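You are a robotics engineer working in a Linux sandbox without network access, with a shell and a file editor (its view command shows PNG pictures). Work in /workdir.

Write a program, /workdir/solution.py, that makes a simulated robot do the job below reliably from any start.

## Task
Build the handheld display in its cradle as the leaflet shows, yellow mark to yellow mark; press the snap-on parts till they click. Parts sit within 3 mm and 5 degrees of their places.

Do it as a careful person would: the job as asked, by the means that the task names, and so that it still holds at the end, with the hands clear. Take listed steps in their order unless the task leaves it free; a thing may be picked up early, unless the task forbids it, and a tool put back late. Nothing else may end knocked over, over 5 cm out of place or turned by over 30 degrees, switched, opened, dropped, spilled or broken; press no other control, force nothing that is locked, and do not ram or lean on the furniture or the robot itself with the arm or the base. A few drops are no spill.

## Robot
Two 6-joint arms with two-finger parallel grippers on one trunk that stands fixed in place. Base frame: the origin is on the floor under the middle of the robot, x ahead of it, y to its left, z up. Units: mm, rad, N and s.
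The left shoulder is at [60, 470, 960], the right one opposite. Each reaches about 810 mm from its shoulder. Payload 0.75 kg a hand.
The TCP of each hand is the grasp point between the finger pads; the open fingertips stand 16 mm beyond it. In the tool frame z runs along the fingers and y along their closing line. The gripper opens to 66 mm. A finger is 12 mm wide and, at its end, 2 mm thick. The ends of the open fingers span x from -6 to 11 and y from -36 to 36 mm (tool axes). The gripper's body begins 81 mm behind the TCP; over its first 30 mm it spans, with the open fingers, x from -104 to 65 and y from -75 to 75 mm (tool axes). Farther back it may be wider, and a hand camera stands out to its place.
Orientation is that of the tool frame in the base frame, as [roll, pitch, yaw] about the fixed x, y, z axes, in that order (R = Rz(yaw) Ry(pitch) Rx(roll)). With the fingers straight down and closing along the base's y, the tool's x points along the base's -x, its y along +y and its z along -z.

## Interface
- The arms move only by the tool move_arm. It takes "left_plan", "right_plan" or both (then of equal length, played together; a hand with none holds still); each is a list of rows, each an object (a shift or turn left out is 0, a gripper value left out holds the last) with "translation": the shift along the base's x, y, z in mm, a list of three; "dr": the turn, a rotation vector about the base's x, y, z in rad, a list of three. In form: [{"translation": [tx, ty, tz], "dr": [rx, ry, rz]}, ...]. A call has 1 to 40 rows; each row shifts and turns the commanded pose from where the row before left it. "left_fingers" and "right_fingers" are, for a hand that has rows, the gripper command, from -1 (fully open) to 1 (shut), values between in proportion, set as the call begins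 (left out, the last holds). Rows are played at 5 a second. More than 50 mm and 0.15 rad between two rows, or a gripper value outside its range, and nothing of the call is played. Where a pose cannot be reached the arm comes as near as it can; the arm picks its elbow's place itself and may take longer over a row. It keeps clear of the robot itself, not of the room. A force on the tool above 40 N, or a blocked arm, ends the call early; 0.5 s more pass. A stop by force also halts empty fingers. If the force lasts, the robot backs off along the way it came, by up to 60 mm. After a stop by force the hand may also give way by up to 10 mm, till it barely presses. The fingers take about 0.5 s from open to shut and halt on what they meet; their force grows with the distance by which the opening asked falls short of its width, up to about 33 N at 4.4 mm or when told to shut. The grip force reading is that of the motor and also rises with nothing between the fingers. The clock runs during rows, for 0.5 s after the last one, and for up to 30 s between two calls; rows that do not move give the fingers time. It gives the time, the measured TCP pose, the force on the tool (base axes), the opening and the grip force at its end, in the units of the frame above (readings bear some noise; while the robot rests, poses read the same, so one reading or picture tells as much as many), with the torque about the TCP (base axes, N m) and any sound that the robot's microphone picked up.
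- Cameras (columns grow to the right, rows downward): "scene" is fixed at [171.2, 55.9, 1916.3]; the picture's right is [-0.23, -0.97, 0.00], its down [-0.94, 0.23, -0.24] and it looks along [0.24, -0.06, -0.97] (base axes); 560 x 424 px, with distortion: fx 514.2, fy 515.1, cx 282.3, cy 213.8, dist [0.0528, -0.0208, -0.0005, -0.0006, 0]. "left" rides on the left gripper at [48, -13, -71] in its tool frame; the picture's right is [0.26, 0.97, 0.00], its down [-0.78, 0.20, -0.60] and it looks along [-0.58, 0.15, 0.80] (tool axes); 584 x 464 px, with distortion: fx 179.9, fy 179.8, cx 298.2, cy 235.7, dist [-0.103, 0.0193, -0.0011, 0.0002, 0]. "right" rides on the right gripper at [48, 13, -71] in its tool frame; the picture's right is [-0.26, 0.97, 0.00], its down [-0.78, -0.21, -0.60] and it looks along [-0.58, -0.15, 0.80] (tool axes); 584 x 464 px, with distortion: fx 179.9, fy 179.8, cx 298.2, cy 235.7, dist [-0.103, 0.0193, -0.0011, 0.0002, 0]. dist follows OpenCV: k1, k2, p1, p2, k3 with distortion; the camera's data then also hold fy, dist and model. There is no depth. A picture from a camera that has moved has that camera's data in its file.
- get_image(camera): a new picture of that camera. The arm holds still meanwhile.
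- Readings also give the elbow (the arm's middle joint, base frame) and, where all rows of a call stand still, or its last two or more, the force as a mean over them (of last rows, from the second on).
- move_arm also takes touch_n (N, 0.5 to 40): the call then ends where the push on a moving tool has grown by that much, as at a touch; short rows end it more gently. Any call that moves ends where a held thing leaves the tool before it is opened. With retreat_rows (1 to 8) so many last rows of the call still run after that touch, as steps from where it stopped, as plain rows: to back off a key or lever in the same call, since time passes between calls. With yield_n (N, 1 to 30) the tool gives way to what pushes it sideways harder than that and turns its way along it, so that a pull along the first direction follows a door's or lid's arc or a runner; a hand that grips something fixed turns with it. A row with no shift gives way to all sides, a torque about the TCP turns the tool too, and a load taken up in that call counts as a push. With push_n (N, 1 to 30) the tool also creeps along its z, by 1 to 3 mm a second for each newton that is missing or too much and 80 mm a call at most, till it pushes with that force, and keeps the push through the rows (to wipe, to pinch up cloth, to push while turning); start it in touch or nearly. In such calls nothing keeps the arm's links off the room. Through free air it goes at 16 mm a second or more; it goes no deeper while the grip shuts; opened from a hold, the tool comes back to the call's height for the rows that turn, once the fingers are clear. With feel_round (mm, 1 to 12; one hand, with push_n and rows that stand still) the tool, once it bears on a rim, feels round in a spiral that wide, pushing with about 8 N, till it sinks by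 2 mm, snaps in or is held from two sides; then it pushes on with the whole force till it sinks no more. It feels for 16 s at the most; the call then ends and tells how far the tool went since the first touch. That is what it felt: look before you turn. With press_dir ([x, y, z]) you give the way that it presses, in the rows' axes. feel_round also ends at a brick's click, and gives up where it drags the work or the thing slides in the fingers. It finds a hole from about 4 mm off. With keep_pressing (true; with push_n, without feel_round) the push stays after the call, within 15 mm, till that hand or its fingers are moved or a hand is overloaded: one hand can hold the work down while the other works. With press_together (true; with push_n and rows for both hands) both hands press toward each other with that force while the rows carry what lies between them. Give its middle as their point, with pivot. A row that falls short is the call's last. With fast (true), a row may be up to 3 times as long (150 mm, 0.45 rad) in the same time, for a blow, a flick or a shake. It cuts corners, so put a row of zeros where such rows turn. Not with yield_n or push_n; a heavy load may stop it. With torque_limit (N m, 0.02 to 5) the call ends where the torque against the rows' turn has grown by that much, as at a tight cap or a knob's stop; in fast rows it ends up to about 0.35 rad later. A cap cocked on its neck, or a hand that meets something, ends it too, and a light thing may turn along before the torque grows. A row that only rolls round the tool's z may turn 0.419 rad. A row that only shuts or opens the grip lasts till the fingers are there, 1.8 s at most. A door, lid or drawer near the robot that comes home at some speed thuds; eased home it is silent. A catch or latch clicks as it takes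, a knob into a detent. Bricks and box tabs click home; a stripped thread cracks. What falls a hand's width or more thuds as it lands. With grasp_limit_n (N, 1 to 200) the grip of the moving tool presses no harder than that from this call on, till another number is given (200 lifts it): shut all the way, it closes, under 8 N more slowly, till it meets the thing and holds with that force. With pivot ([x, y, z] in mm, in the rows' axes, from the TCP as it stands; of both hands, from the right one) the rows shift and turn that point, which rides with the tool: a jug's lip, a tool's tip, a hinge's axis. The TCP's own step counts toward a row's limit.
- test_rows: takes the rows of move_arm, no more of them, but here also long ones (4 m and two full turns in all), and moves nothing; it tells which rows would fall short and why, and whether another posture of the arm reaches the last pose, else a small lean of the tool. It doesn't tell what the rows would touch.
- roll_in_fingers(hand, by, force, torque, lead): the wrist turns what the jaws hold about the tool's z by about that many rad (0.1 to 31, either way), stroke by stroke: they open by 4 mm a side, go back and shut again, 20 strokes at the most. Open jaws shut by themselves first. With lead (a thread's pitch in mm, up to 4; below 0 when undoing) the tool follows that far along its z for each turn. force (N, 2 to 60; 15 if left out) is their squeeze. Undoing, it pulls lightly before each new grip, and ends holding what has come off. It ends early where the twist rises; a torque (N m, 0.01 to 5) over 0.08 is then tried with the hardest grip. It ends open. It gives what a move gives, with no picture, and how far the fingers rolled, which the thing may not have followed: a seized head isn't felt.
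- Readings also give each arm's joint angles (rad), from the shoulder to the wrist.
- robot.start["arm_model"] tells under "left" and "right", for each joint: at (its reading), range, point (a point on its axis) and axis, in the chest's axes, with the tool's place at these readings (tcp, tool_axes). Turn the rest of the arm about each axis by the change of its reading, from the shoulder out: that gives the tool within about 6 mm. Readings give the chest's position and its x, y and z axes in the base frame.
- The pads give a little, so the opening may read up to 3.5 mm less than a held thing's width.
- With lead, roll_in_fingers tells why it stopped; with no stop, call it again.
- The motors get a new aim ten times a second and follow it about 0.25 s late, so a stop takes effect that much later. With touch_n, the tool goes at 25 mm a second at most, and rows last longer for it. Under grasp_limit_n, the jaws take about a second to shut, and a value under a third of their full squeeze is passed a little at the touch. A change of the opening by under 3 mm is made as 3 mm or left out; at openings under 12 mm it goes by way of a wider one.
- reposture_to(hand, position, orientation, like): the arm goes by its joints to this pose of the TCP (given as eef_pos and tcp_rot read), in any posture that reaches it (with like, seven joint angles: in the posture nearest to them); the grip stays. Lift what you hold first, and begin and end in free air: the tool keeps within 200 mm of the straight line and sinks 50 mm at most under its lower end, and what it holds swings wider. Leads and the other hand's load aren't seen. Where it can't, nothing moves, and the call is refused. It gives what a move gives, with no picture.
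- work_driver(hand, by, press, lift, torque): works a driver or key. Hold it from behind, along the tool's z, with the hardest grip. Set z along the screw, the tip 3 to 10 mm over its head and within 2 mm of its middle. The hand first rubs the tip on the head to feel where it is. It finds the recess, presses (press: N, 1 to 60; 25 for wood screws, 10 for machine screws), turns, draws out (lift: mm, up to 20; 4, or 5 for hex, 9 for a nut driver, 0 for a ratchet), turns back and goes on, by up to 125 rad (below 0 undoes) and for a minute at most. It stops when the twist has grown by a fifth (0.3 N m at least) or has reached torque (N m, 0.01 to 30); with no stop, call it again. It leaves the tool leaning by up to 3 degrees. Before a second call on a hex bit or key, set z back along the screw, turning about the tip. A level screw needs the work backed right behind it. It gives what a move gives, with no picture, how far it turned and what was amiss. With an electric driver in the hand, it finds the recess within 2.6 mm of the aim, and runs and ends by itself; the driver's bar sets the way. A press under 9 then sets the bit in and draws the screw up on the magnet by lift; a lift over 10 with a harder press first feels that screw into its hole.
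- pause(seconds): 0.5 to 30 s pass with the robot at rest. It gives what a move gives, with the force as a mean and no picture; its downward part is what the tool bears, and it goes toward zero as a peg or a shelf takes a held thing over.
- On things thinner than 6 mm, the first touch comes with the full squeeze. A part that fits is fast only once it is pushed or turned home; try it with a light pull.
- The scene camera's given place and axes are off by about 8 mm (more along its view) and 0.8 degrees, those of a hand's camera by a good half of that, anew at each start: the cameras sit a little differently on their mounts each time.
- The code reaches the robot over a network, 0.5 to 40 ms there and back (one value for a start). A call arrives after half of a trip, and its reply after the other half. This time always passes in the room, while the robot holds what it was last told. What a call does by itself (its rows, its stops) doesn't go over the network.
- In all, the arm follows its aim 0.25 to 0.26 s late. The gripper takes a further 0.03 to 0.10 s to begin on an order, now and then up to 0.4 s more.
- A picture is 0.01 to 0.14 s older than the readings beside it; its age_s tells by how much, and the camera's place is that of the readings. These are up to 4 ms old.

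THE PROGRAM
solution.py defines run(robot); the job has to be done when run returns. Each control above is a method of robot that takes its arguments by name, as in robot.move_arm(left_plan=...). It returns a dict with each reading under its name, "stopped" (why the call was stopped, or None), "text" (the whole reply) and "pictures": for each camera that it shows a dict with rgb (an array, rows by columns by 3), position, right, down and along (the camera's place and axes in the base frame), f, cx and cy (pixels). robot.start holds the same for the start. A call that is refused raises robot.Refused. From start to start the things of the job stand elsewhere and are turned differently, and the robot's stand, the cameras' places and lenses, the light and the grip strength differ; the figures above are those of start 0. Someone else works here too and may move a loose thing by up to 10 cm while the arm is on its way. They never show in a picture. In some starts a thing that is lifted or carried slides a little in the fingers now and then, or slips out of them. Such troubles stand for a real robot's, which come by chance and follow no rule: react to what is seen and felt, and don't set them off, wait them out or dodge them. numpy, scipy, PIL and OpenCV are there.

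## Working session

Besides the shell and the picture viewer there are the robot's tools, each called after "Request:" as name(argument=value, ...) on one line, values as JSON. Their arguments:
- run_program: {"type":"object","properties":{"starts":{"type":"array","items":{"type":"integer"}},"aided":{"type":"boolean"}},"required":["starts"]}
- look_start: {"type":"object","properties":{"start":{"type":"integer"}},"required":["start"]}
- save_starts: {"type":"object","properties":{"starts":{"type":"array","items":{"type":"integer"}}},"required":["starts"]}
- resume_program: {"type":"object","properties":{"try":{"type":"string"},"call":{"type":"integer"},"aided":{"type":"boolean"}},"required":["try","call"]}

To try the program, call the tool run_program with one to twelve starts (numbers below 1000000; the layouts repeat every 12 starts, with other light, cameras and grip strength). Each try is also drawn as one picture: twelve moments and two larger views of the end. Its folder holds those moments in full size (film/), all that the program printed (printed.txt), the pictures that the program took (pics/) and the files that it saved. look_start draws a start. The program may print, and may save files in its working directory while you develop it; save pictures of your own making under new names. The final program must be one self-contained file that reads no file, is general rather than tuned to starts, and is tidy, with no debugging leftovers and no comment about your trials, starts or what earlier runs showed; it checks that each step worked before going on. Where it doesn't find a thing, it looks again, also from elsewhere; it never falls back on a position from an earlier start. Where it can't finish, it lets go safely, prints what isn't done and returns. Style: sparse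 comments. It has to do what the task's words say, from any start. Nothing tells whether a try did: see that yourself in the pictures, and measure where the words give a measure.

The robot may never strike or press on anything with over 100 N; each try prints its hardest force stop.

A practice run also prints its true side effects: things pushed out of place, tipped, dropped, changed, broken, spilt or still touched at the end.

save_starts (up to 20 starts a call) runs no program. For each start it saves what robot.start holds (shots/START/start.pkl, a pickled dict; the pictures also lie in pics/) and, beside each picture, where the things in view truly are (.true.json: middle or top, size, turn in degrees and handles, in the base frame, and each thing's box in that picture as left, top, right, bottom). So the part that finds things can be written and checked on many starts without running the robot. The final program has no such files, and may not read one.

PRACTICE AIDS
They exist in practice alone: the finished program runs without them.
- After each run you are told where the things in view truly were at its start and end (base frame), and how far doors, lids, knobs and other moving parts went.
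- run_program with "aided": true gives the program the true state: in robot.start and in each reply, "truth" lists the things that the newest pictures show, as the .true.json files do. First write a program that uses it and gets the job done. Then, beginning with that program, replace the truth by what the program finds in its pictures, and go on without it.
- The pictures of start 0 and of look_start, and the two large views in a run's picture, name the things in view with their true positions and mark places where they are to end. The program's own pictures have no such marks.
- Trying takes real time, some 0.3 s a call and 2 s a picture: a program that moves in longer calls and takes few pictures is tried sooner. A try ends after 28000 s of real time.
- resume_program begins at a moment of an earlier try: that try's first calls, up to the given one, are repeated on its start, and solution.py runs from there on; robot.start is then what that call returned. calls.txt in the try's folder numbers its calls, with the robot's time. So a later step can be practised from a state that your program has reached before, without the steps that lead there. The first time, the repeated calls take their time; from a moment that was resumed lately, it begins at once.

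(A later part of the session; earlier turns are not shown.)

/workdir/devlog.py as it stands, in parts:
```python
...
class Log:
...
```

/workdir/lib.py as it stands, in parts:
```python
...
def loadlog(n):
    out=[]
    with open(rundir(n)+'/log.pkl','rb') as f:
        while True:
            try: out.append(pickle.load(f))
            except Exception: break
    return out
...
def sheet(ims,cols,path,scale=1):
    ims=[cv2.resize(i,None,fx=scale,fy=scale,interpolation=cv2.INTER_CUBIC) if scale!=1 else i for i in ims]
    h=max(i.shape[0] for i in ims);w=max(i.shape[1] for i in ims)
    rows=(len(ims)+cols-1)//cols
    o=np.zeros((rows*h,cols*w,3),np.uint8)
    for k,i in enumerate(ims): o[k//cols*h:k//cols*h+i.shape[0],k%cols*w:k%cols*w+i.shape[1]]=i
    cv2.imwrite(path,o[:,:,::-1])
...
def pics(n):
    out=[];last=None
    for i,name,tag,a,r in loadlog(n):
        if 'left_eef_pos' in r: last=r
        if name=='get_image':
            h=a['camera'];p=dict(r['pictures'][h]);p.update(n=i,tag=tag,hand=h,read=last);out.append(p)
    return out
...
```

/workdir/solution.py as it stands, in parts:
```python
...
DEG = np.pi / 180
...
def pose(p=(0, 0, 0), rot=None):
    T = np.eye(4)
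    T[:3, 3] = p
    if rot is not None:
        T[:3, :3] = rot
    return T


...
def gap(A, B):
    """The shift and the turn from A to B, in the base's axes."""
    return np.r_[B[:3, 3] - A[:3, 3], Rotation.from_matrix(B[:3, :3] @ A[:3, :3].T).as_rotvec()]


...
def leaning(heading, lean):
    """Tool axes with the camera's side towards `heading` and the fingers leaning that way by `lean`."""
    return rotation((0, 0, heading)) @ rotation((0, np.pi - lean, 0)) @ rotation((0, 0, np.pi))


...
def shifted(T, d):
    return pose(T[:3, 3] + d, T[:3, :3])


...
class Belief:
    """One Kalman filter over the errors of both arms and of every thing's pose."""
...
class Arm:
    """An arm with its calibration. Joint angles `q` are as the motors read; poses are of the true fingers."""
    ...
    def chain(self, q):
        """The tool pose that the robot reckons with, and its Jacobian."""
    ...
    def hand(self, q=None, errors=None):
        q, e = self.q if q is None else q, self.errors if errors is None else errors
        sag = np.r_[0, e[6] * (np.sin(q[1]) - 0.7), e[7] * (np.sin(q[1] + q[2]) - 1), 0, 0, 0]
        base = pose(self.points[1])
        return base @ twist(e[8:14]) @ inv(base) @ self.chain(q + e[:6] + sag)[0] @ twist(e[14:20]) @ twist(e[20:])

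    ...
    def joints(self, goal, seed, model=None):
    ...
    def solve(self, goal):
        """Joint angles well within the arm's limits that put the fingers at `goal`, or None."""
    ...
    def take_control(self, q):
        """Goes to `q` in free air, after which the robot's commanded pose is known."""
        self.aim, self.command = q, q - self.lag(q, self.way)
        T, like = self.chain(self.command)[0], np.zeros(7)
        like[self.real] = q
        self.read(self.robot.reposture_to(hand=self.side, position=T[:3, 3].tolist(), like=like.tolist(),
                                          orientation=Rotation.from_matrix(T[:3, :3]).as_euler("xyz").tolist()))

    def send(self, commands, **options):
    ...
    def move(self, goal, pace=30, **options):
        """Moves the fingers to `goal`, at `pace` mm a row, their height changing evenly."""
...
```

```bash
cd /workdir && cat src/d_vision.py src/e_belief.py src/f_arm.py
```

```text
# ---------------------------------------------------------------- fitting models to pictures

class View:
    """A picture, its lens and the best known pose of its camera."""
    lenses = {}

    def __init__(self, picture, T=None):
        self.rgb = np.asarray(picture["rgb"], np.float32)
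        self.f = np.array([picture["f"], picture.get("fy", picture["f"])])
        self.c = np.array([picture["cx"], picture["cy"]])
        self.dist = np.array(picture.get("dist", [0] * 5), float)
        self.size = np.array(self.rgb.shape[1::-1])
        axes = np.array([picture["right"], picture["down"], picture["along"]], float).T
        self.T = pose(picture["position"], Rotation.from_matrix(axes).as_matrix()) if T is None else T
        self.hidden = np.zeros(self.rgb.shape[:2], np.uint8)
        self.blurred = {}

    def pixels(self, q):
        z = np.maximum(q[..., 2], 0.2 * norm(q[..., :2]) + 1e-6)
        x, y = q[..., 0] / z, q[..., 1] / z
        k1, k2, p1, p2, k3 = self.dist
        r = x * x + y * y
        gain = 1 + r * (k1 + r * (k2 + r * k3))
        return np.stack([x * gain + 2 * p1 * x * y + p2 * (r + 2 * x * x),
                         y * gain + 2 * p2 * x * y + p1 * (r + 2 * y * y)], -1) * self.f + self.c

    def project(self, pts):
        return self.pixels(apply(inv(self.T), pts))

    def rays(self, uv):
        key = (*self.f, *self.c, *self.dist)
        if key not in self.lenses:
            grid = np.stack(np.meshgrid(*map(np.arange, self.size)), -1).reshape(-1, 1, 2).astype(np.float32)
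            K = np.array([[self.f[0], 0, self.c[0]], [0, self.f[1], self.c[1]], [0, 0, 1]])
            xy = cv2.undistortPointsIter(grid, K, self.dist, None, None, (cv2.TERM_CRITERIA_COUNT, 30, 0))
            self.lenses[key] = xy.reshape(*self.size[::-1], 2)
        xy = lookup(self.lenses[key], uv).astype(float)
        d = np.concatenate([xy, np.ones_like(xy[..., :1])], -1) @ self.T[:3, :3].T
        return d / norm(d)[..., None]

    def shows(self, uv, margin=3):
        inside = ((uv > margin) & (uv < self.size - 1 - margin)).all(-1)
        return inside & (lookup(self.hidden, uv, cv2.INTER_NEAREST) == 0)

    def image(self, scale):
        if scale not in self.blurred:
            self.blurred[scale] = cv2.GaussianBlur(self.rgb, (0, 0), 0.6 * scale) if scale > 1 else self.rgb
        return self.blurred[scale]


def lookup(image, uv, mode=cv2.INTER_LINEAR):
    pts = np.asarray(uv, np.float32).reshape(-1, 2)
    padded = np.vstack([pts, np.zeros((1024 - len(pts) % 1024, 2), np.float32)]).reshape(-1, 1024, 2)
    out = cv2.remap(image, padded, None, mode, borderMode=cv2.BORDER_REPLICATE)
    return out.reshape(-1, *image.shape[2:])[:len(pts)].reshape(*np.shape(uv)[:-1], *image.shape[2:])


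class Edges:
    """The visible edge points of the bodies in `group`, each with the colour profile expected across it."""
    TAPS = np.arange(-3.25, 3.3, 0.5)

    def __init__(self, view, group, others=(), scale=1, most=900):
        self.view, self.scale, eye = view, scale, view.T[:3, 3]
        parts = []
        for index, (shape, T) in enumerate(group):
            sight = shape.pts - apply(inv(T), eye)
            k = np.flatnonzero(shape.sharp | ((shape.n0 * sight).sum(1) * (shape.n1 * sight).sum(1) < 0))
            parts.append(np.c_[apply(T, shape.pts[k]), shape.along[k] @ T[:3, :3].T, np.full(len(k), index), k])
        parts = np.vstack(parts)
        parts = parts[view.shows(view.project(parts[:, :3]), 4 * scale)]
        scene = [*group, *others]
        sight = parts[:, :3] - eye
        parts = parts[cast(scene, eye, sight / norm(sight)[:, None])[0] > norm(sight) - 0.7]
        uv = view.project(parts[:, :3])
        tangent = (view.project(parts[:, :3] + 0.01 * parts[:, 3:6]) - uv) * 100
        length = norm(tangent) + 1e-6
        spacing = max(2.0 * scale, length.sum() / most)
        keep = np.diff(np.cumsum(np.minimum(length / spacing, 1)) // 1, prepend=0) > 0
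        parts, uv, tangent = parts[keep], uv[keep], (tangent / length[:, None])[keep]
        normal = tangent[:, ::-1] * [1, -1]

        taps = uv[:, None] + normal[:, None] * self.TAPS[:, None] * scale
        depth, colour, owner = cast(scene, eye, view.rays(taps).reshape(-1, 3))
        depth, owner = depth.reshape(-1, 14), owner.reshape(-1, 14)
        far = norm(parts[:, :3] - eye)[:, None]
        own = ((owner == parts[:, 6:7]) & (np.abs(depth - far) < 0.03 * scale * far))[:, 6:8].any(1)
        covered = ((owner >= len(group)) & (depth < far - 1)).any(1) | ~view.shows(taps, 0).all(1)
        colour = colour.reshape(-1, 14, 3)
        step = norm(colour[:, 7] - colour[:, 6])
        slope = gaussian_filter1d(np.diff(colour, axis=1), 1.7, axis=1, mode="constant")
        k = own & ~covered & (step > 8)
        self.pts, self.source = parts[k, :3], parts[k, 6:].astype(int)
        self.uv, self.normal, self.tangent, self.slope = uv[k], normal[k], tangent[k], slope[k]
        self.contrast = np.sqrt((self.slope ** 2).sum((1, 2)))
        self.weight = self.contrast / (self.contrast + 6)

    def response(self, reach):
        """How well each profile matches the picture at shifts of half a scaled pixel, within +-reach steps."""
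        along = np.arange(-reach - 6.5, reach + 7) * 0.5 * self.scale
        line = self.uv[:, None] + self.normal[:, None] * along[:, None]
        image = self.view.image(self.scale)
        seen = sum(lookup(image, line + self.tangent[:, None] * k * self.scale) for k in (-0.8, 0, 0.8)) / 3
        seen = sliding_window_view(np.diff(seen, axis=1), 13, axis=1)
        window = np.exp(-0.5 * (np.arange(-6, 7) / 4.0) ** 2).astype(np.float32)
        match = np.einsum("nscw,nwc->ns", seen, (self.slope * window[:, None]).astype(np.float32))
        energy = np.einsum("nscw,w->ns", seen * seen, window)
        expected = np.sqrt(np.einsum("nwc,w->n", self.slope ** 2, window))[:, None]
        match = match / expected / np.sqrt(energy + 4 + (0.2 * expected) ** 2)
        return np.where(self.view.shows(line[:, 6:-7], 0), match, 0)

    def jacobian(self, frame):
        """Pixels across each edge for a small twist of the group in `frame`."""
        local = apply(inv(frame), self.pts)
        steps = np.diag([0.01] * 3 + [1e-4] * 3)
        return np.stack([((self.view.project(apply(frame @ twist(d), local)) - self.uv) * self.normal).sum(1) / d.sum()
                         for d in steps], 1)


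def peaks(table, centre, width):
    """Per row: place (in steps from the middle) and height of the best peak near `centre`."""
    reach = table.shape[1] // 2
    steps = np.arange(-reach, reach + 1)
    is_peak = np.zeros(table.shape, bool)
    is_peak[:, 1:-1] = (table[:, 1:-1] >= table[:, :-2]) & (table[:, 1:-1] > table[:, 2:])
    best = np.where(is_peak, table * np.exp(-0.5 * ((steps - centre[:, None]) / width) ** 2), 0).argmax(1)
    best, rows = np.clip(best, 1, 2 * reach - 1), np.arange(len(table))
    a, b, c = table[rows, best - 1], table[rows, best], table[rows, best + 1]
    return (best - reach + np.clip(0.5 * (a - c) / np.minimum(a - 2 * b + c, -1e-6), -1, 1),
            np.where(is_peak[rows, best], np.maximum(b, 0), 0))


def search(table, J, weight, spread, rng):
    """The twist within the prior `spread` that puts most edges on a response."""
    reach, rows = table.shape[1] // 2, np.arange(len(table))
    gain = np.pad(np.maximum(table, 0) ** 2 * weight[:, None], ((0, 0), (1, 1))) / weight.sum()
    gain, J = gaussian_filter1d(gain, 1.0, axis=1), (J @ spread).astype(np.float32)
    best = np.zeros((1, 6))
    for width in (1.1, 0.45, 0.2, 0.08):
        trial = np.vstack([best, best[rng.integers(len(best), size=1200)] + width * rng.standard_normal((1200, 6))])
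        index = np.clip(np.rint(trial.astype(np.float32) @ J.T).astype(int) + reach + 1, 0, 2 * reach + 2)
        best = trial[np.argsort(0.004 * (trial ** 2).sum(1) - gain[rows, index].sum(1))[:12]]
    return spread @ best[0]


class Fit:
    """Moves `group` as one body till its edges lie on the picture's.

    `spread` (6 sigmas, or a 6 x 6 root of a covariance) is the prior for a twist in `frame`.
    """

    def __init__(self, view, group, frame, spread, others=(), scales=(2, 1, 1)):
        spread = np.diag(spread) if np.ndim(spread) == 1 else np.asarray(spread)
        prior = np.linalg.inv(spread @ spread.T + np.diag([1e-6] * 3 + [1e-10] * 3))
        self.frame, self.score, self.count, self.info = frame, 0.0, 0, np.zeros((6, 6))
        rng = np.random.default_rng(0)
        for stage, scale in enumerate(scales):
            move = self.frame @ inv(frame)
            edges = Edges(view, [(s, move @ T) for s, T in group], others, scale, 350 if scale > 1 else 800)
            self.count = len(edges.pts)
            if self.count < 5:
                self.score, self.info = 0.0, np.zeros((6, 6))
                break
            J = edges.jacobian(self.frame) * 2 / scale
            reach = int(np.clip(2.6 * norm(J @ spread).max(), 8, 40)) if stage == 0 else 8
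            table = edges.response(reach)
            d = search(table, J, edges.weight, spread, rng) if stage == 0 else np.zeros(6)
            so_far = untwist(inv(frame) @ self.frame)
            trust = min(1.0, 60 / self.count)
            for width in (3.0, 2.5, 2.0, 1.5, 1.5):
                at, height = peaks(table, J @ d, 1.5 * width)
                w = edges.weight * height ** 2 / (1 + ((at - J @ d) / width) ** 2) ** 2
                self.info = (J.T * w) @ J * trust
                d = np.linalg.solve(self.info + prior, (J.T * w) @ at * trust - prior @ so_far)
            self.frame = self.frame @ twist(d)
            self.edges, self.miss, self.used = edges, (at - J @ d) * scale / 2, w
            self.agree = height * np.exp(-0.5 * (self.miss / (0.9 * scale)) ** 2)
            self.score = float(self.agree @ edges.weight / edges.weight.sum())
        self.move = self.frame @ inv(frame)
        self.sigma = np.sqrt(np.diag(np.linalg.inv(self.info + prior)))


# ---------------------------------------------------------------- what is known

def adjoint(T):
    """Carries a twist from the frame T to the frame that T is given in."""
    R, (x, y, z) = T[:3, :3], T[:3, 3]
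    return np.block([[R, np.array([[0, -z, y], [z, 0, -x], [-y, x, 0]]) @ R], [np.zeros((3, 3)), R]])


def root(covariance):
    values, vectors = np.linalg.eigh(covariance)
    return vectors * np.sqrt(np.maximum(values, 0))


class Belief:
    """One Kalman filter over the errors of both arms and of every thing's pose."""

    def __init__(self):
        self.P, self.members = np.zeros((0, 0)), []

    def join(self, member, sigmas):
        n = len(self.P)
        self.P = block_diag(self.P, np.diag(np.square(sigmas)))
        self.members.append(member)
        return slice(n, len(self.P))

    def rows(self, *blocks):
        H = np.zeros((len(blocks[0][1]), len(self.P)))
        for slot, block in blocks:
            H[:, slot] += block
        return H

    def loosen(self, slot, sigmas):
        self.P[slot, slot] += np.diag(np.square(sigmas))

    def rewrite(self, slot, H):
        """The errors in `slot` become H times the present errors."""
        self.P[slot] = H @ self.P
        self.P[:, slot] = self.P @ H.T

    def update(self, H, miss, noise):
        gain = np.linalg.solve(H @ self.P @ H.T + noise, H @ self.P).T
        change = gain @ miss
        self.P -= gain @ H @ self.P
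        self.P = (self.P + self.P.T) / 2
        for member in self.members:
            member.correct(change[member.slot])
# ---------------------------------------------------------------- one arm

class Trouble(Exception):
    """A step did not work."""


class Arm:
    """An arm with its calibration. Joint angles `q` are as the motors read; poses are of the true fingers."""
    # joint offsets, shoulder and elbow sag, base twist, tool twist, and a twist that only holds near by
    DOUBT = np.r_[[0.04] * 6, 0.01, 0.01, [3] * 3, [0.008] * 3, [1] * 3, [0.005] * 3, [0.35] * 3, [0.0015] * 3]
    LONGEST = 597
    FRICTION = np.array([2.6, 0, 6, 2.7, 4.5, 2.5]) / 1000
    REVERSAL = np.array([0.8, 0.5, 3, 2, 2, 2]) / 1000
    SCATTER = np.array([1.5, 2, 2, 2.5, 3, 3]) / 1000

    def __init__(self, robot, side, belief):
        self.robot, self.side, self.belief = robot, side, belief
        self.sign = 1 if side == "left" else -1
        model, chest = robot.start["arm_model"][side], np.array(robot.start["chest position"])
        self.real = [i for i, (low, high) in enumerate(model["range"]) if high > low]
        self.zero, self.range, points, axes = (np.array(model[k])[self.real] for k in ("at", "range", "point", "axis"))
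        self.points, self.axes = points + chest, axes / norm(axes)[:, None]
        self.tool = pose(model["tcp"] + chest, Rotation.from_matrix(np.transpose(model["tool_axes"])).as_matrix())
        self.stated_mount = self.mount = inv(self.stated_pose(robot.start)) @ View(robot.start["pictures"][side]).T
        self.errors, self.slot = np.zeros(len(self.DOUBT)), belief.join(self, self.DOUBT)
        self.trail, self.shoulder_play = np.array([0, 5, 7, -1, 0, 0]) / 1000, 0.045
        self.way = np.zeros(6)
        self.command, self.held, self.sounds = None, None, ""
        self.read(robot.start)
        self.last_look = self.hand()

    def correct(self, change):
        self.errors += change

    def chain(self, q):
        """The tool pose that the robot reckons with, and its Jacobian."""
        T, centres, axes = np.eye(4), np.empty((6, 3)), np.empty((6, 3))
        for i, angle in enumerate(q - self.zero):
            centres[i], axes[i] = apply(T, self.points[i]), T[:3, :3] @ self.axes[i]
            R = rotation(self.axes[i] * angle)
            T = T @ pose(self.points[i] - R @ self.points[i], R)
        T = T @ self.tool
        return T, np.c_[np.cross(axes, T[:3, 3] - centres), axes].T

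    def hand(self, q=None, errors=None):
        q, e = self.q if q is None else q, self.errors if errors is None else errors
        sag = np.r_[0, e[6] * (np.sin(q[1]) - 0.7), e[7] * (np.sin(q[1] + q[2]) - 1), 0, 0, 0]
        base = pose(self.points[1])
        return base @ twist(e[8:14]) @ inv(base) @ self.chain(q + e[:6] + sag)[0] @ twist(e[14:20]) @ twist(e[20:])

    def sensitivity(self, frame):
        """The twist in `frame`, as it rides with the hand, for each of the arm's errors."""
        T = self.hand()
        steps = np.diag(self.DOUBT) * 1e-3
        J = np.array([untwist(inv(T) @ self.hand(errors=self.errors + d)) / d.sum() for d in steps]).T
        return adjoint(inv(frame) @ T) @ J

    def joints(self, goal, seed, model=None):
        q = np.array(seed, float)
        for _ in range(40):
            T, J = self.chain(q)
            miss = gap(model(q) if model else T, goal)
            if np.abs(miss * LEVER).max() < 0.005:
                return q
            J = J * LEVER[:, None]
            step = np.linalg.solve(J.T @ J + 25 * np.eye(6), J.T @ (miss * LEVER))
            q += step * min(1, 0.5 / np.abs(step).max())
            q[2] = max(q[2], 0.25)
        return None

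    def solve(self, goal):
        """Joint angles well within the arm's limits that put the fingers at `goal`, or None."""
        wrist = apply(goal, (0, 0, -200)) - self.points[1]
        if norm(wrist) > self.LONGEST + 15:
            return None
        waist = -self.sign * np.arctan2(wrist[1], wrist[0])
        roll = wrap(waist + self.sign * np.arctan2(-goal[1, 0], -goal[0, 0]))
        q = self.joints(goal, (waist, 0.5, 1.1, 0, 1.4, roll), self.hand)
        if q is None:
            return None
        q = wrap(q)
        wrist = apply(self.chain(q)[0], (0, 0, -200)) - self.points[1]
        within = (q > self.range[:, 0] + 0.015) & (q < self.range[:, 1] - 0.015)
        return q if within.all() and norm(wrist) < self.LONGEST else None

    def stated_pose(self, reply):
        turn = Rotation.from_euler("xyz", reply[self.side + "_tcp_rot"])
        return pose(reply[self.side + "_eef_pos"], turn.as_matrix())

    def read(self, reply):
        """The joint readings are coarse, so the tool's pose refines them."""
        angles = np.array(reply[self.side + "_joint angles"])[self.real]
        T, J = self.chain(angles)
        weight = 1 / np.array([0.05] * 3 + [0.0007] * 3) ** 2
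        miss = gap(T, self.stated_pose(reply))
        self.q = angles + np.linalg.solve((J.T * weight) @ J + np.eye(6) / 0.0005 ** 2, (J.T * weight) @ miss)
        self.opening = reply[self.side + "_gripper_width"]
        self.force = np.array(reply[self.side + "_contact_force"])
        self.reply = reply

    def lag(self, q, way):
        """How far the joints rest from their command after turning the given way."""
        lag = self.trail - self.FRICTION * way
        lag[1] += self.shoulder_play * self.load(q) * (1 - way[1]) / 2
        return lag

    @staticmethod
    def load(q):
        return 0.2 + 0.45 * np.sin(q[1] + 0.2) + 0.35 * np.sin(q[1] + q[2])

    def take_control(self, q):
        """Goes to `q` in free air, after which the robot's commanded pose is known."""
        self.aim, self.command = q, q - self.lag(q, self.way)
        T, like = self.chain(self.command)[0], np.zeros(7)
        like[self.real] = q
        self.read(self.robot.reposture_to(hand=self.side, position=T[:3, 3].tolist(), like=like.tolist(),
                                          orientation=Rotation.from_matrix(T[:3, :3]).as_euler("xyz").tolist()))

    def send(self, commands, **options):
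        rows, T = [], self.chain(self.command)[0]
        for q in commands:
            step, T = gap(T, self.chain(q)[0]), self.chain(q)[0]
            count = int(max(norm(step[:3]) / 49, norm(step[3:]) / 0.148)) + 1
            rows += [{"translation": (step[:3] / count).tolist(), "dr": (step[3:] / count).tolist()}] * count
        for i in range(0, len(rows), 40):
            self.read(self.robot.move_arm(**{self.side + "_plan": rows[i:i + 40]}, **options))
            if self.reply["stopped"]:
                print(self.side, "stopped:", self.reply["stopped"])
                self.command = self.aim = self.q
                return False
        self.command = commands[-1]
        return True

    def follow(self, path, learn=0.6, **options):
        """Drives through the joint angles in `path`, with each joint's friction taken up ahead."""
        self.aim = np.r_[self.q[0], self.aim[1:]]
        self.way[0] = 0
        commands = []
        for q in path:
            way = np.clip(self.way + (q - self.aim) / self.REVERSAL, -1, 1)
            if abs(way[1] - self.way[1]) > 0.5:
                commands.append(self.aim - self.lag(self.aim, way))
            self.aim, self.way = q, way
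            commands.append(q - self.lag(q, way))
        if not self.send([*commands, commands[-1]], **options):
            return False
        J = self.chain(self.q)[1] / np.array([0.4] * 3 + [0.006] * 3)[:, None]
        miss = learn * np.linalg.solve(J.T @ J + np.diag(self.SCATTER ** -2), J.T @ J @ (self.q - self.aim))
        if self.way[1] < 0.9:
            self.shoulder_play += 0.6 * learn * (self.q - self.aim)[1] * (self.way[1] < -0.9)
            miss *= [0, 0, 0.2, 0.2, 0.2, 0.2]
        self.trail += miss * [0.3, 1, 1, 1, 1, 1]
        return True

    def move(self, goal, pace=30, **options):
        """Moves the fingers to `goal`, at `pace` mm a row, their height changing evenly."""
        q = self.solve(goal)
        if q is None:
            raise Trouble("a pose is out of reach")
        if norm(gap(self.hand(self.aim), self.hand())[:3]) > 4:
            self.aim = self.q
        start = self.hand(self.aim)
        count = int(1.4 * max(norm(gap(start, goal)[:3]) / pace, np.abs(q - self.aim).max() / 0.1)) + 1
        path = []
        for s in (1 - np.cos(np.arange(1, count + 1) * np.pi / count)) / 2:
            between = self.aim + s * (q - self.aim)
            if count > 3:
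                rise = start[2, 3] + s * (goal[2, 3] - start[2, 3]) - self.hand(between)[2, 3]
                bend = np.array([0, 1, 0, 0, -1, 0])
                between = between + bend * rise / (self.chain(between)[1][2] @ bend)
            path.append(between)
        return self.follow(path, **options)

    def fingers(self):
        T = self.hand()
        return [(shape, T @ pose((0, side * self.opening / 2, 0))) for side, shape in zip(SIDES, FINGERS)]

    def set_opening(self, opening, rows=3, **options):
        options[self.side + "_fingers"] = float(np.clip(1 - opening / 33, -1, 1))
        return self.send([self.command] * rows, **options)
```

```bash
cd /workdir && cat devtools.py devlog.py lib.py exp6.py
```

```text
from lib import *
import os
def load(*names,extra=''):
    g={}
    for n in names:
        f=glob.glob('/workdir/src/%s_*.py'%n)[0]
        exec(compile(open(f).read(),f,'exec'),g)
    return g
def overlay(view,fits,s=3,box=None,gamma=0.8,pad=25):
    pts=[(f.edges.view.project(f.edges.pts) if 0 else f.edges.uv,f.edges.normal,f.miss,f.agree) for f in fits if f.count>=5]
    A=np.vstack([p[0] for p in pts]) if pts else np.array([[0,0],[583,463]])
    if box is None: box=(*np.maximum(A.min(0)-pad,0).astype(int),*np.minimum(A.max(0)+pad,view.size).astype(int))
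    im=crop(view.rgb.astype(np.uint8),*box,s,gamma,0).copy()
    for uv,n,m,a in pts:
        for u,nn,mm,aa in zip(uv,n,m,a):
            p=((u-box[:2]+.5)*s-.5)
            cv2.circle(im,tuple((p*8).astype(int).tolist()),8,(0,255,0) if aa>.5 else (255,255,0) if aa>.25 else (255,0,255),-1,cv2.LINE_AA,3)
    return im
def render(G,view,scene,box=(0,0,584,464),s=1):
    xs=box[0]+(np.arange(int((box[2]-box[0])*s))+.5)/s-.5; ys=box[1]+(np.arange(int((box[3]-box[1])*s))+.5)/s-.5
    uv=np.stack(np.meshgrid(xs,ys),-1)
    d,c,o=G['cast'](scene,view.T[:3,3],view.rays(uv).reshape(-1,3))
    return c.reshape(len(ys),len(xs),3).clip(0,255).astype(np.uint8)
def rectify(G,view,T,z,x0,x1,y0,y1,s=6,gamma=0.8,grid=10):
    xs=np.arange(x0,x1,1/s);ys=np.arange(y1,y0,-1/s)
    X,Y=np.meshgrid(xs,ys);P=G['apply'](T,np.stack([X,Y,np.full(X.shape,z)],-1))
    uv=view.project(P).astype(np.float32)
    im=cv2.remap(view.rgb,uv,None,cv2.INTER_CUBIC).clip(0,255)
    im=(255*(im/255)**gamma).astype(np.uint8)
    for x in range(int(np.ceil(x0/grid))*grid,int(x1)+1,grid):
        for y in range(int(np.ceil(y0/grid))*grid,int(y1)+1,grid): cv2.circle(im,(int(round((x-x0)*s)),int(round((y1-y)*s))),1,(255,0,255),-1)
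        cv2.putText(im,str(x),(int((x-x0)*s)-8,10),0,.35,(255,255,0))
    for y in range(int(np.ceil(y0/grid))*grid,int(y1)+1,grid): cv2.putText(im,str(y),(0,int((y1-y)*s)+4),0,.35,(255,255,0))
    return im
def dimfit(G,build,D,free,obs,iters=4,prior=1.5,first=(4,2,1,1),verbose=True):
    """obs: dicts with view, frame, spread, key, arg; build(D,arg)->[(shape,T in frame)]; obs with equal key share frame"""
    D=dict(D);D0=dict(D);inv=G['inv']
    for o in obs: o.setdefault('frame0',o['frame'].copy())
    for it in range(iters):
        cache={}
        def B(name,arg):
            k=(name,repr(arg))
            if k not in cache: cache[k]=build(D if name is None else dict(D,**{name:D[name]+1e-3}),arg)
            return cache[k]
        acc={}
        for o in obs:
            arg=o.get('arg');grp=B(None,arg)
            fresh='fit' not in o
            f=G['Fit'](o['view'],[(s,o['frame']@T) for s,T in grp],o['frame'],o['spread'] if fresh else np.minimum(o['spread'],[1,1,1,.01,.01,.01]),o.get('others',()),first if fresh else (1,1))
            o['fit']=f
            if f.count<10 or f.score<o.get('min',0.25): continue
            o['frame']=f.frame
            e=f.edges;J=e.jacobian(f.frame);Jp=np.zeros((len(J),len(free)))
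            def px(g):
                P=np.zeros((len(J),3))
                for i,(s,T) in enumerate(g):
                    k=e.source[:,0]==i
                    if len(s.pts)!=len(grp[i][0].pts): return None
                    P[k]=G['apply'](f.frame@T,s.pts[e.source[k,1]])
                return (o['view'].project(P)*e.normal).sum(1)
            p0=px(grp)
            for j,n in enumerate(free):
                p=px(B(n,arg))
                if p is not None and np.abs(p-p0).max()<0.1: Jp[:,j]=(p-p0)/1e-3
            A=np.c_[J,Jp];w=f.used*0.5
            r=f.miss+J@G['untwist'](inv(o['frame0'])@f.frame)
            a=acc.setdefault(o.get('key',id(o)),[np.diag(np.r_[1/np.array(o['spread'])**2,np.zeros(len(free))]),0])
            a[0]=a[0]+(A.T*w)@A;a[1]=a[1]+(A.T*w)@r
        H=np.eye(len(free))/prior**2;b=np.array([D0[n]-D[n] for n in free])/prior**2
        for Hk,bk in acc.values():
            S=Hk[6:,:6]@np.linalg.inv(Hk[:6,:6]);H=H+Hk[6:,6:]-S@Hk[:6,6:];b=b+bk[6:]-S@bk[:6]
        d=np.linalg.solve(H,b) if free else [];sd=np.sqrt(np.diag(np.linalg.inv(H))) if free else []
        for n,x in zip(free,d): D[n]+=float(np.clip(x,-1.5,1.5))
        if verbose and it in(0,iters-1): print('scores',' '.join('%.2f'%o['fit'].score for o in obs))
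    print(', '.join('%s=%.2f(%.2f)'%(n,D[n],s) for n,s in zip(free,sd)))
    return D
import pickle as _pk
class Log:
    def __init__(s,robot):
        s.r=robot; s.start=robot.start; s.Refused=robot.Refused; s.f=open('log.pkl','wb'); s.n=0; s.tag=''
        s.put('start',{},robot.start)
    def put(s,name,k,r):
        _pk.dump((s.n,name,s.tag,k,r),s.f); s.f.flush(); s.n+=1
    def __getattr__(s,name):
        def call(**k):
            r=getattr(s.r,name)(**k); s.put(name,k,r); return r
        return call
import numpy as np, cv2, json, pickle
from scipy.spatial.transform import Rotation as Rot
def loadcam(p):
    d=json.load(open(p.replace('.png','.json')))
    d['rgb']=cv2.imread(p)[:,:,::-1].copy()
    return d
def KD(c):
    return np.array([[c['f'],0,c['cx']],[0,c['fy'],c['cy']],[0,0,1.]]),np.array(c['dist'],float)
def camR(c):
    return np.array([c['right'],c['down'],c['along']],float).T
def ray(c,uv):
    K,D=KD(c)
    p=cv2.undistortPointsIter(np.array(uv,float).reshape(-1,1,2),K,D,None,None,(cv2.TERM_CRITERIA_COUNT,50,0)).reshape(-1,2)
    return np.c_[p,np.ones(len(p))]@camR(c).T
def onz(c,uv,z):
    r=ray(c,uv);o=np.array(c['position'])
    return o+r*((z-o[2])/r[:,2])[:,None]
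def proj(c,P):
    K,D=KD(c)
    q=(np.array(P,float).reshape(-1,3)-np.array(c['position']))@camR(c)
    return cv2.projectPoints(q,np.zeros(3),np.zeros(3),K,D)[0].reshape(-1,2)
import glob
def rundir(n):
    return sorted(glob.glob('/workdir/runs/%03d_*'%n))[0] if isinstance(n,int) else n
def loadlog(n):
    out=[]
    with open(rundir(n)+'/log.pkl','rb') as f:
        while True:
            try: out.append(pickle.load(f))
            except Exception: break
    return out
def Rm(rpy): return Rot.from_euler('xyz',rpy).as_matrix()
def sheet(ims,cols,path,scale=1):
    ims=[cv2.resize(i,None,fx=scale,fy=scale,interpolation=cv2.INTER_CUBIC) if scale!=1 else i for i in ims]
    h=max(i.shape[0] for i in ims);w=max(i.shape[1] for i in ims)
    rows=(len(ims)+cols-1)//cols
    o=np.zeros((rows*h,cols*w,3),np.uint8)
    for k,i in enumerate(ims): o[k//cols*h:k//cols*h+i.shape[0],k%cols*w:k%cols*w+i.shape[1]]=i
    cv2.imwrite(path,o[:,:,::-1])
def plot(panels,path,W=1500,H=170):
    cols=[(0,0,200),(200,0,0),(0,140,0),(0,140,200),(160,0,160),(90,90,90)]
    out=[]
    for P in panels:
        im=np.full((H,W,3),255,np.uint8)
        P=[np.array(s,float) for s in P]; P=[np.c_[np.arange(len(s)),s] if s.ndim==1 else s for s in P]
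        A=np.vstack(P);lo=np.nanmin(A,0);hi=np.nanmax(A,0)+1e-9
        f=lambda s:np.c_[50+(s[:,0]-lo[0])/(hi[0]-lo[0])*(W-60),H-8-(s[:,1]-lo[1])/(hi[1]-lo[1])*(H-16)]
        st=10**np.floor(np.log10((hi[1]-lo[1])/2.0));st*= 1 if (hi[1]-lo[1])/st<8 else 2 if (hi[1]-lo[1])/st<14 else 5
        for v in np.arange(np.ceil(lo[1]/st)*st,hi[1],st):
            y=int(f(np.array([[0,v]]))[0,1]);cv2.line(im,(50,y),(W,y),(220,220,220));cv2.putText(im,'%g'%round(v,4),(2,y+4),0,0.4,(0,0,0))
        for s,c in zip(P,cols):
            q=f(s).astype(np.int32);cv2.polylines(im,[q],False,c,1,cv2.LINE_AA)
            for x in q: cv2.circle(im,tuple(map(int,x)),1,c,-1)
        im[-1]=0;out.append(im)
    cv2.imwrite(path,np.vstack(out))
def pics(n):
    out=[];last=None
    for i,name,tag,a,r in loadlog(n):
        if 'left_eef_pos' in r: last=r
        if name=='get_image':
            h=a['camera'];p=dict(r['pictures'][h]);p.update(n=i,tag=tag,hand=h,read=last);out.append(p)
    return out
def crop(im,x0,y0,x1,y1,s=3,gamma=1.0,grid=20):
    c=im[y0:y1,x0:x1]
    c=(255*(c/255.)**gamma).astype(np.uint8)
    c=cv2.resize(c,None,fx=s,fy=s,interpolation=cv2.INTER_CUBIC)
    if grid:
        for x in range(-(-x0//grid)*grid,x1,grid):
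            X=int((x-x0+.5)*s);cv2.line(c,(X,0),(X,6),(255,255,0));cv2.putText(c,str(x),(X-10,17),0,.35,(255,255,0))
        for y in range(-(-y0//grid)*grid,y1,grid):
            Y=int((y-y0+.5)*s);cv2.line(c,(0,Y),(6,Y),(255,255,0));cv2.putText(c,str(y),(8,Y+4),0,.35,(255,255,0))
    return c
def run(robot):
    robot=Log(robot)
    B=Belief();A={h:Arm(robot,h,B) for h in('left','right')}
    def P(a,x,y,z,hd,ln): return pose((x,a.sign*y,z),leaning(-a.sign*hd*DEG,ln*DEG))
    def settle(a,goal,n,tag):
        for i in range(n):
            robot.tag=tag;a.move(goal,pace=10)
            ERR.append((a.side,tag,i,gap(goal,a.hand()),a.q-a.solve(goal),np.c_[a.trail,a.way/1000],a.shoulder_play))
    ERR=[]
    for a in A.values(): a.take_control(a.solve(P(a,380,520,930,90,0)))
    for h,a in A.items():
        for x,y,z,hd,ln in((480,480,885,90,0),(480,360,885,90,0),(480,240,885,90,0),(480,110,885,90,8)):
            a.move(P(a,x,y,z,hd,ln));robot.tag='survey';robot.get_image(camera=h)
        for x,y,z,hd,ln in((490,40,850,90,20),(470,60,840,135,20),(450,30,840,60,30),(430,40,850,20,25),(500,0,835,90,28)):
            try: a.move(P(a,x,y,z,hd,ln))
            except Trouble: print('skip',h,hd);continue
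            robot.tag='calib';robot.get_image(camera=h)
        for k,(x,y,hd,ln) in enumerate(((500,0,90,25),(500,10,90,30),(470,-10,60,30))):
            settle(a,P(a,x-30,y+60,860,hd+10,ln),1,'up')
            settle(a,P(a,x,y,845,hd,ln),1,'over')
            settle(a,P(a,x,y,825,hd,ln),1,'hover')
            for z in(812,808,805,802,800,798): settle(a,P(a,x+(1.5,-1,.5)[k],y+(1,1,-1)[k],z,hd,ln),1,'down')
            settle(a,P(a,x+(1.5,-1,.5)[k],y+(1,1,-1)[k],808,hd,ln),1,'lift')
            settle(a,P(a,x,y,840,hd,ln),1,'lift2')
        a.move(P(a,500,0,825,90,25))
        robot.tag='calib';robot.get_image(camera=h)
        a.set_opening(0)
        robot.tag='shut';robot.get_image(camera=h)
        a.move(P(a,480,30,870,90,25))
        a.set_opening(66)
        if h=='right':
            a.move(P(a,480,200,880,120,0));a.move(P(a,570,190,850,175,-20));robot.tag='leaflet';robot.get_image(camera=h)
            a.move(P(a,480,200,880,120,0))
        a.move(P(a,380,520,930,90,0))
    _pk.dump(ERR,open('err.pkl','wb'))
```

```bash
cd /workdir && ls runs runs/014_start108 && python3 -c "
from lib import *
P=pics('runs/014_start108')
print([(p['n'],p['tag'],p['hand']) for p in P])
print(P[0].keys()); print(P[0]['read'].keys()); print(P[0]['read']['text'])
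sheet([p['rgb'] for p in P if p['hand']=='left'],4,'tmp/a.png',0.8)
sheet([p['rgb'] for p in P if p['hand']=='right'],4,'tmp/b.png',0.8)
"
```

```text
runs:
002_start1
003_start0
004_start0
005_start0
007_start4
008_start4
009_start4
009_start5
010_start108
010_start109
011_start108
011_start109
012_start108
013_start108
014_start108
014_start109
014_start110
014_start111

runs/014_start108:
calls.txt
err.pkl
film
film.png
log.pkl
pics
printed.txt
solution.py
[(4, 'survey', 'left'), (6, 'survey', 'left'), (8, 'survey', 'left'), (10, 'survey', 'left'), (12, 'calib', 'left'), (14, 'calib', 'left'), (16, 'calib', 'left'), (19, 'calib', 'left'), (22, 'calib', 'left'), (57, 'calib', 'left'), (59, 'shut', 'left'), (64, 'survey', 'right'), (66, 'survey', 'right'), (68, 'survey', 'right'), (70, 'survey', 'right'), (72, 'calib', 'right'), (74, 'calib', 'right'), (76, 'calib', 'right'), (79, 'calib', 'right'), (82, 'calib', 'right'), (117, 'calib', 'right'), (119, 'shut', 'right'), (124, 'leaflet', 'right')]
dict_keys(['position', 'right', 'down', 'along', 'f', 'cx', 'cy', 'fy', 'dist', 'model', 'age_s', 'rgb', 'n', 'tag', 'hand', 'read'])
dict_keys(['stopped', 'text', 'clock', 'left_eef_pos', 'left_tcp_rot', 'left_contact_force', 'left_ft_torque', 'left_gripper_width', 'left_grip_force', 'left_joint angles', 'left_elbow', 'right_eef_pos', 'right_tcp_rot', 'right_contact_force', 'right_ft_torque', 'right_gripper_width', 'right_grip_force', 'right_joint angles', 'right_elbow', "left joints allow a turn about the tool's z of", 'chest position', 'chest axes', 'pictures'])
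clock: 5.6
left_eef_pos: [481.6, 480.0, 886.5]
left_tcp_rot: [-3.136, 0.0, -1.572]
left_contact_force: [-7.8, -0.5, -0.5]
left_ft_torque: [0.01, -0.01, -0.03]
left_gripper_width: 66.0
left_grip_force: 0.1
left_joint angles: [-0.023, 0.333, 0.0, 1.716, 0.0, 1.087, 1.545]
left_elbow: [214.0, 474.1, 1223.9]
right_eef_pos: [381.4, -519.5, 928.2]
right_tcp_rot: [-3.136, -0.002, 1.576]
right_contact_force: [6.1, -0.1, -1.1]
right_ft_torque: [-0.04, 0.03, 0.04]
right_gripper_width: 66.0
right_grip_force: 0.1
right_joint angles: [-0.154, -0.007, 0.0, 2.035, 0.003, 1.119, 1.41]
right_elbow: [117.0, -479.1, 1259.9]
left joints allow a turn about the tool's z of: [4.538, -1.396]
chest position: [-0.0, 0.0, 960.0]
chest axes: [[1.0, 0.0, 0.0], [0.0, 1.0, 0.0], [0.0, 0.0, 1.0]]
```

View /workdir/tmp/a.png

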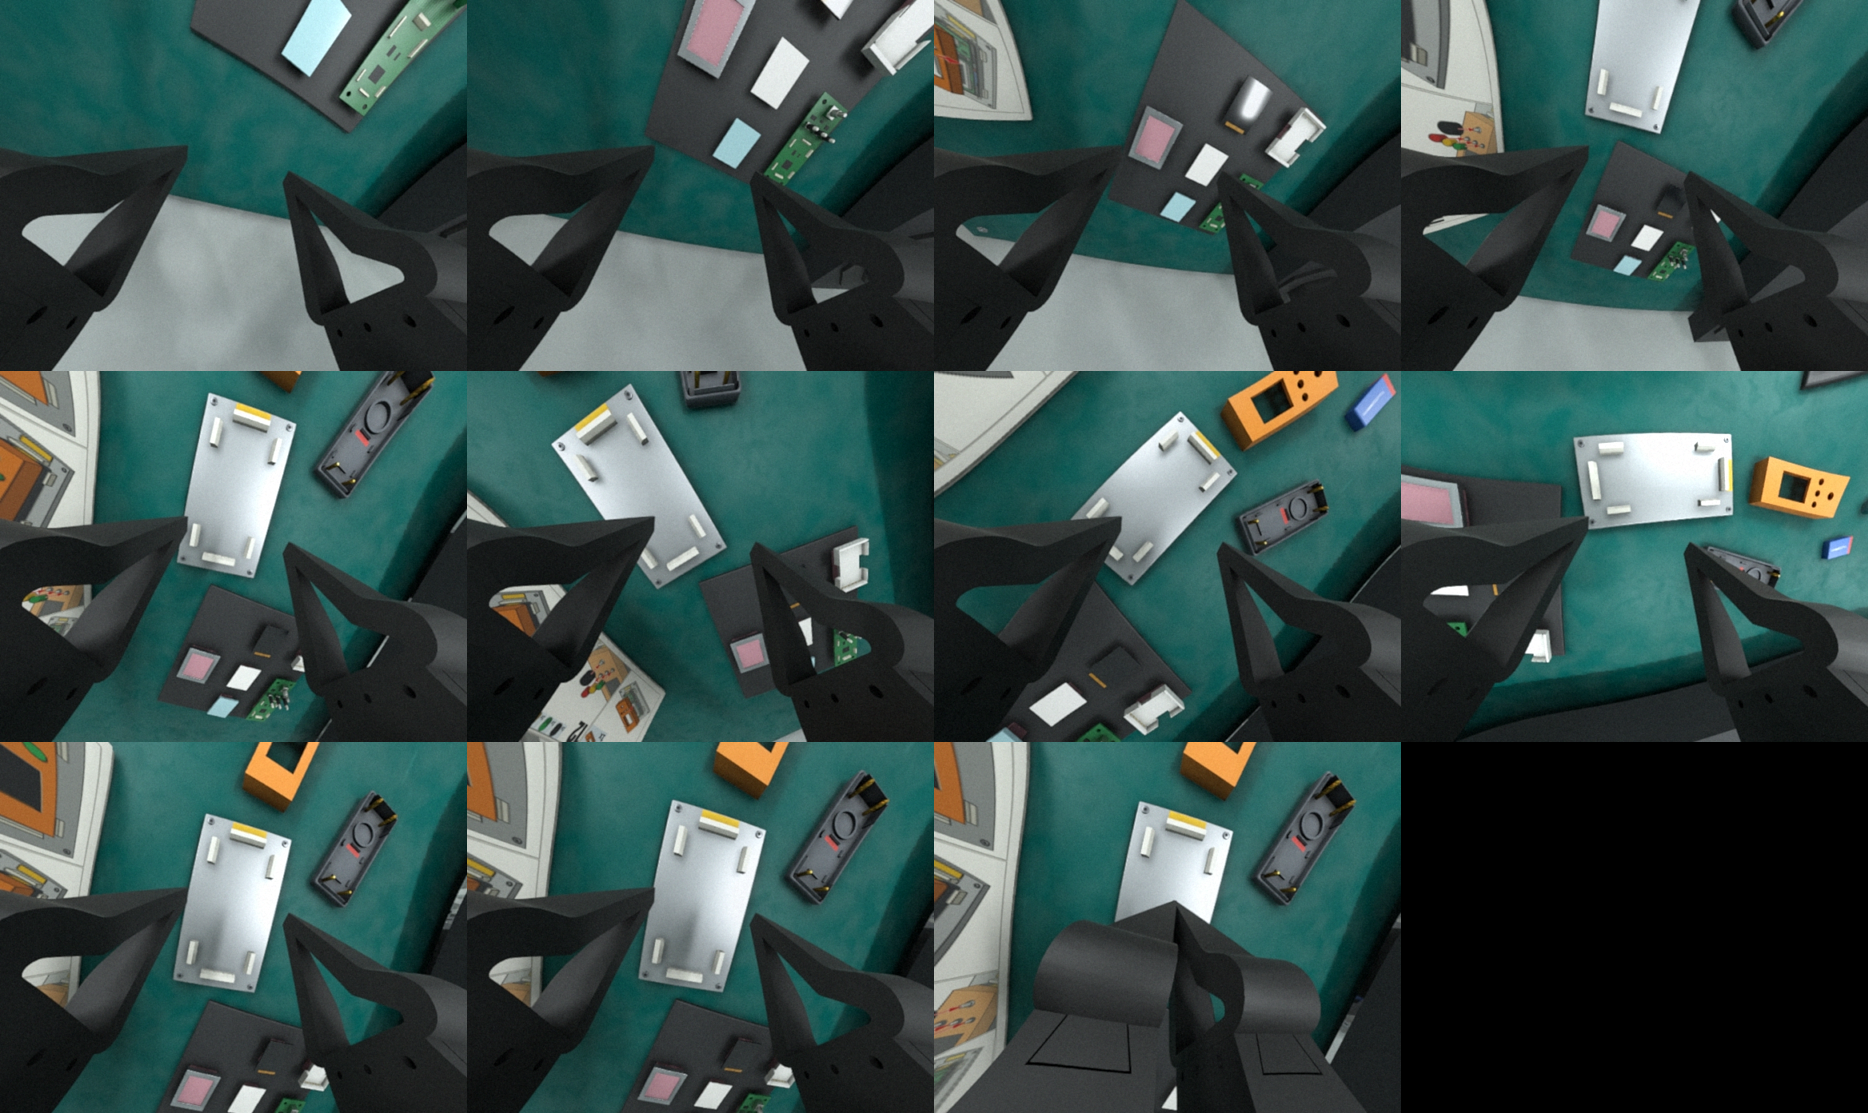

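View /workdir/tmp/b.png

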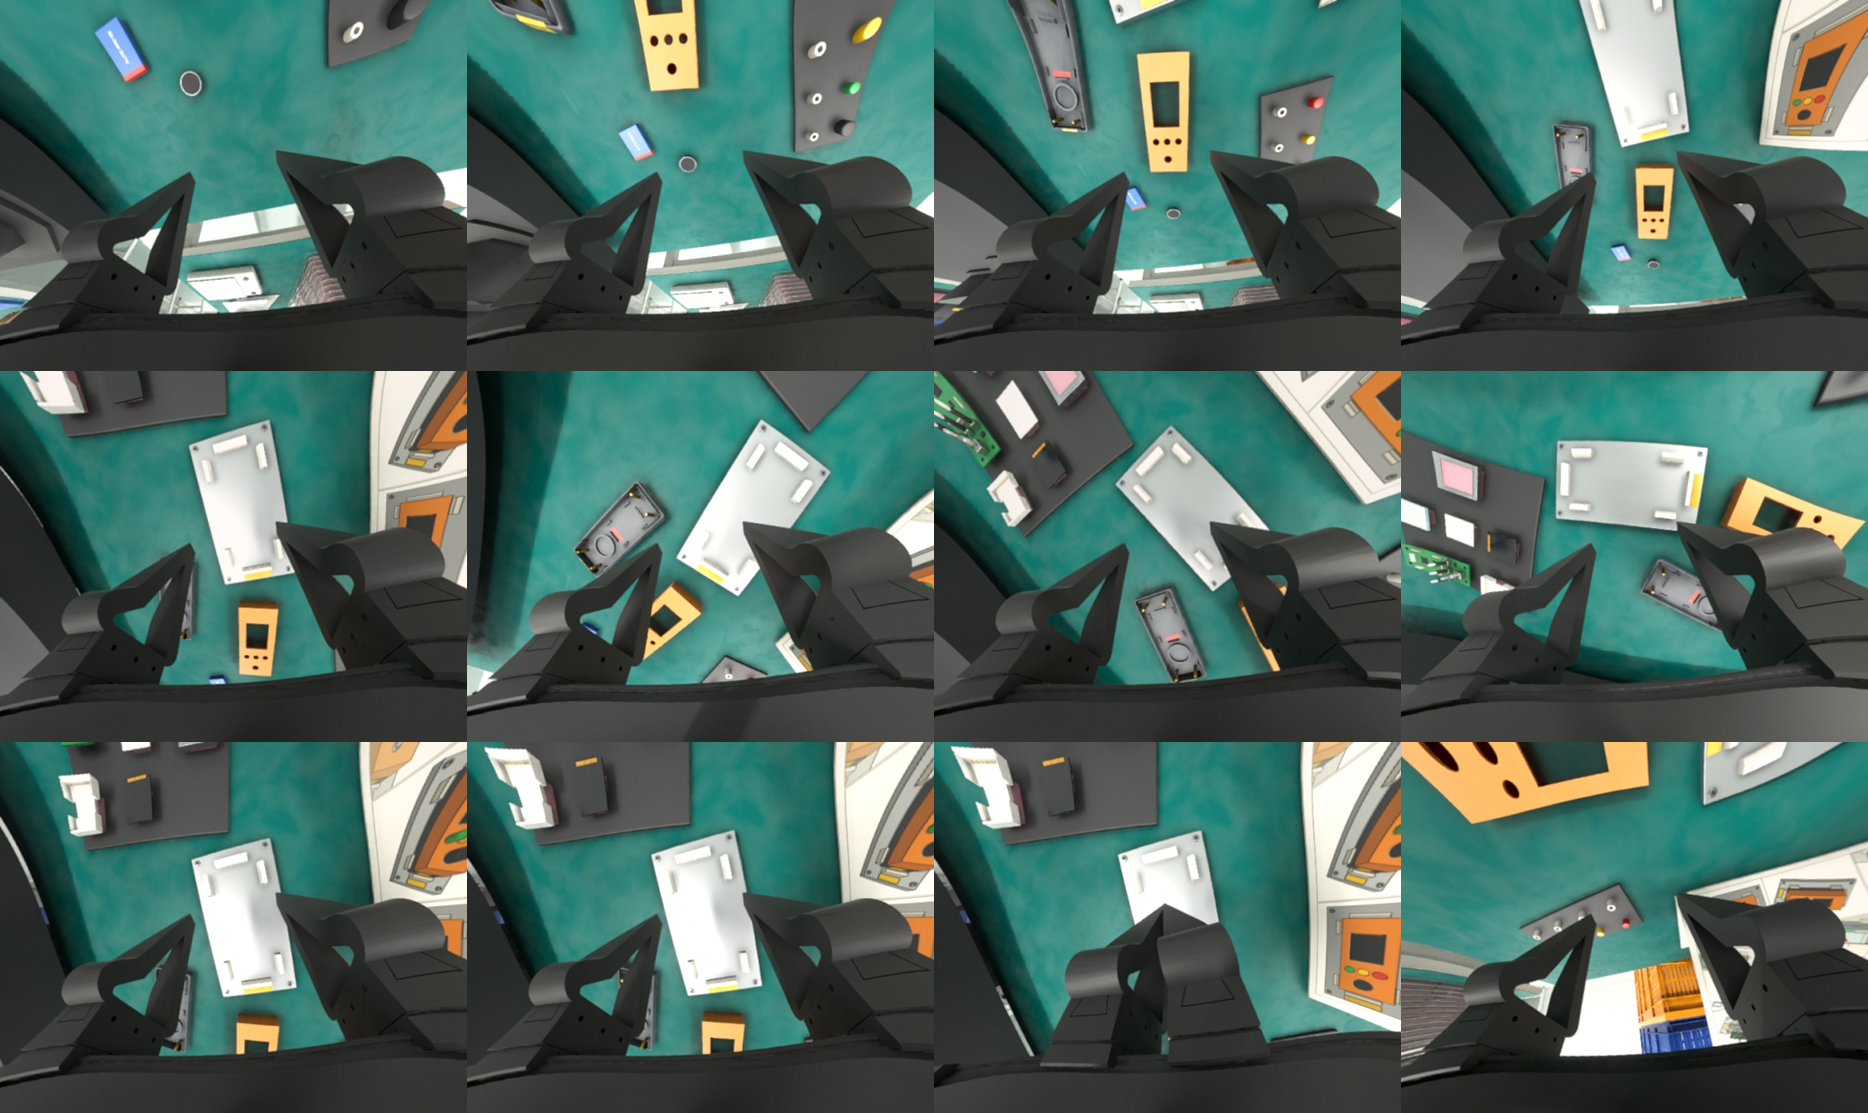

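```bash
cd /workdir && python3 -c "
from lib import *
L=loadlog('runs/014_start108')
for i,name,tag,a,r in L[3:5]:
    print(name,list(r.keys())[:6],list(r.get('pictures',{}).keys()));
    if name=='get_image':
        print(r['text']); p=r['pictures']['left']; print({k:v for k,v in p.items() if k!='rgb'})
"
cat > exp9.py <<'EOF'
def run(robot):
    robot=Log(robot)
    B=Belief();A={h:Arm(robot,h,B) for h in('left','right')}
    def P(a,x,y,z,hd,ln): return pose((x,a.sign*y,z),leaning(-a.sign*hd*DEG,ln*DEG))
    ERR=[]
    rng=np.random.default_rng(int(robot.start['left_eef_pos'][0]*10))
    for a in A.values(): a.take_control(a.solve(P(a,380,520,930,90,0)))
    for h,a in A.items():
      a.move(P(a,480,110,885,90,8))
      for rep in range(2):
        for var in ('A','B','C','D','E'):
            ln=(25,32)[rep]
            x,y=500+rng.uniform(-5,5),rng.uniform(-20,20)
            a.move(P(a,x-30,y+60,880,100,ln))
            a.move(P(a,x,y,855,90,ln),pace=15)
            a.move(P(a,x+1,y-1,830,90,ln),pace=10)
            goal=P(a,x,y,830,90,ln)
            way=a.way.copy()
            for k in range(9):
                step=2.5
                T=a.hand();e=goal[:2,3]-T[:2,3]
                J=a.chain(a.q)[1]
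                robot.tag=var
                if var=='A':
                    C=shifted(a.chain(a.command)[0],np.r_[0.5*e,-step]);q=a.joints(C,a.command)
                else:
                    g={'B':0.6,'C':0.6,'D':0,'E':1.0}[var]
                    if var=='D' and k<2: g=0.8
                    free=[0,1,3,4,5]
                    W=np.array([1,1,1,.03*150,.03*150,150*.3])
                    d=np.zeros(6);d[free]=np.linalg.lstsq(J[:,free]*W[:,None],np.r_[g*e,-step,0,0,0]*W,rcond=None)[0]
                    if var=='C':
                        new=np.clip(way+d/a.REVERSAL,-1,1);d=d+np.array([1.5,0,0,2.7,4.5,2.5])/1000*(new-way);way=new
                    q=a.command+d
                a.send([q])
                ERR.append((h,var,ln,k,gap(goal,a.hand()),a.q-a.command,a.q.copy(),a.reply['clock']))
            a.aim=a.q
      a.move(P(a,480,110,885,90,8))
      a.move(P(a,380,520,930,90,0))
    _pk.dump(ERR,open('err.pkl','wb'))
EOF
cat src/a_* src/b_* src/c_* src/d_* src/e_* src/f_* devlog.py exp9.py > solution.py
```

```text
move_arm ['stopped', 'text', 'clock', 'left_eef_pos', 'left_tcp_rot', 'left_contact_force'] []
get_image ['stopped', 'text', 'taken', 'pictures'] ['left']
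taken
{'position': array([493.6, 431.7, 957.7]), 'right': array([-0.9671, -0.2544, -0.0059]), 'down': array([-0.2076,  0.7755,  0.5962]), 'along': array([-0.1471,  0.5778, -0.8028]), 'f': 179.9, 'cx': 298.2, 'cy': 235.7, 'fy': 179.8, 'dist': array([-0.103 ,  0.0193, -0.0011,  0.0002,  0.    ]), 'model': 'radial', 'age_s': 0.038}
```

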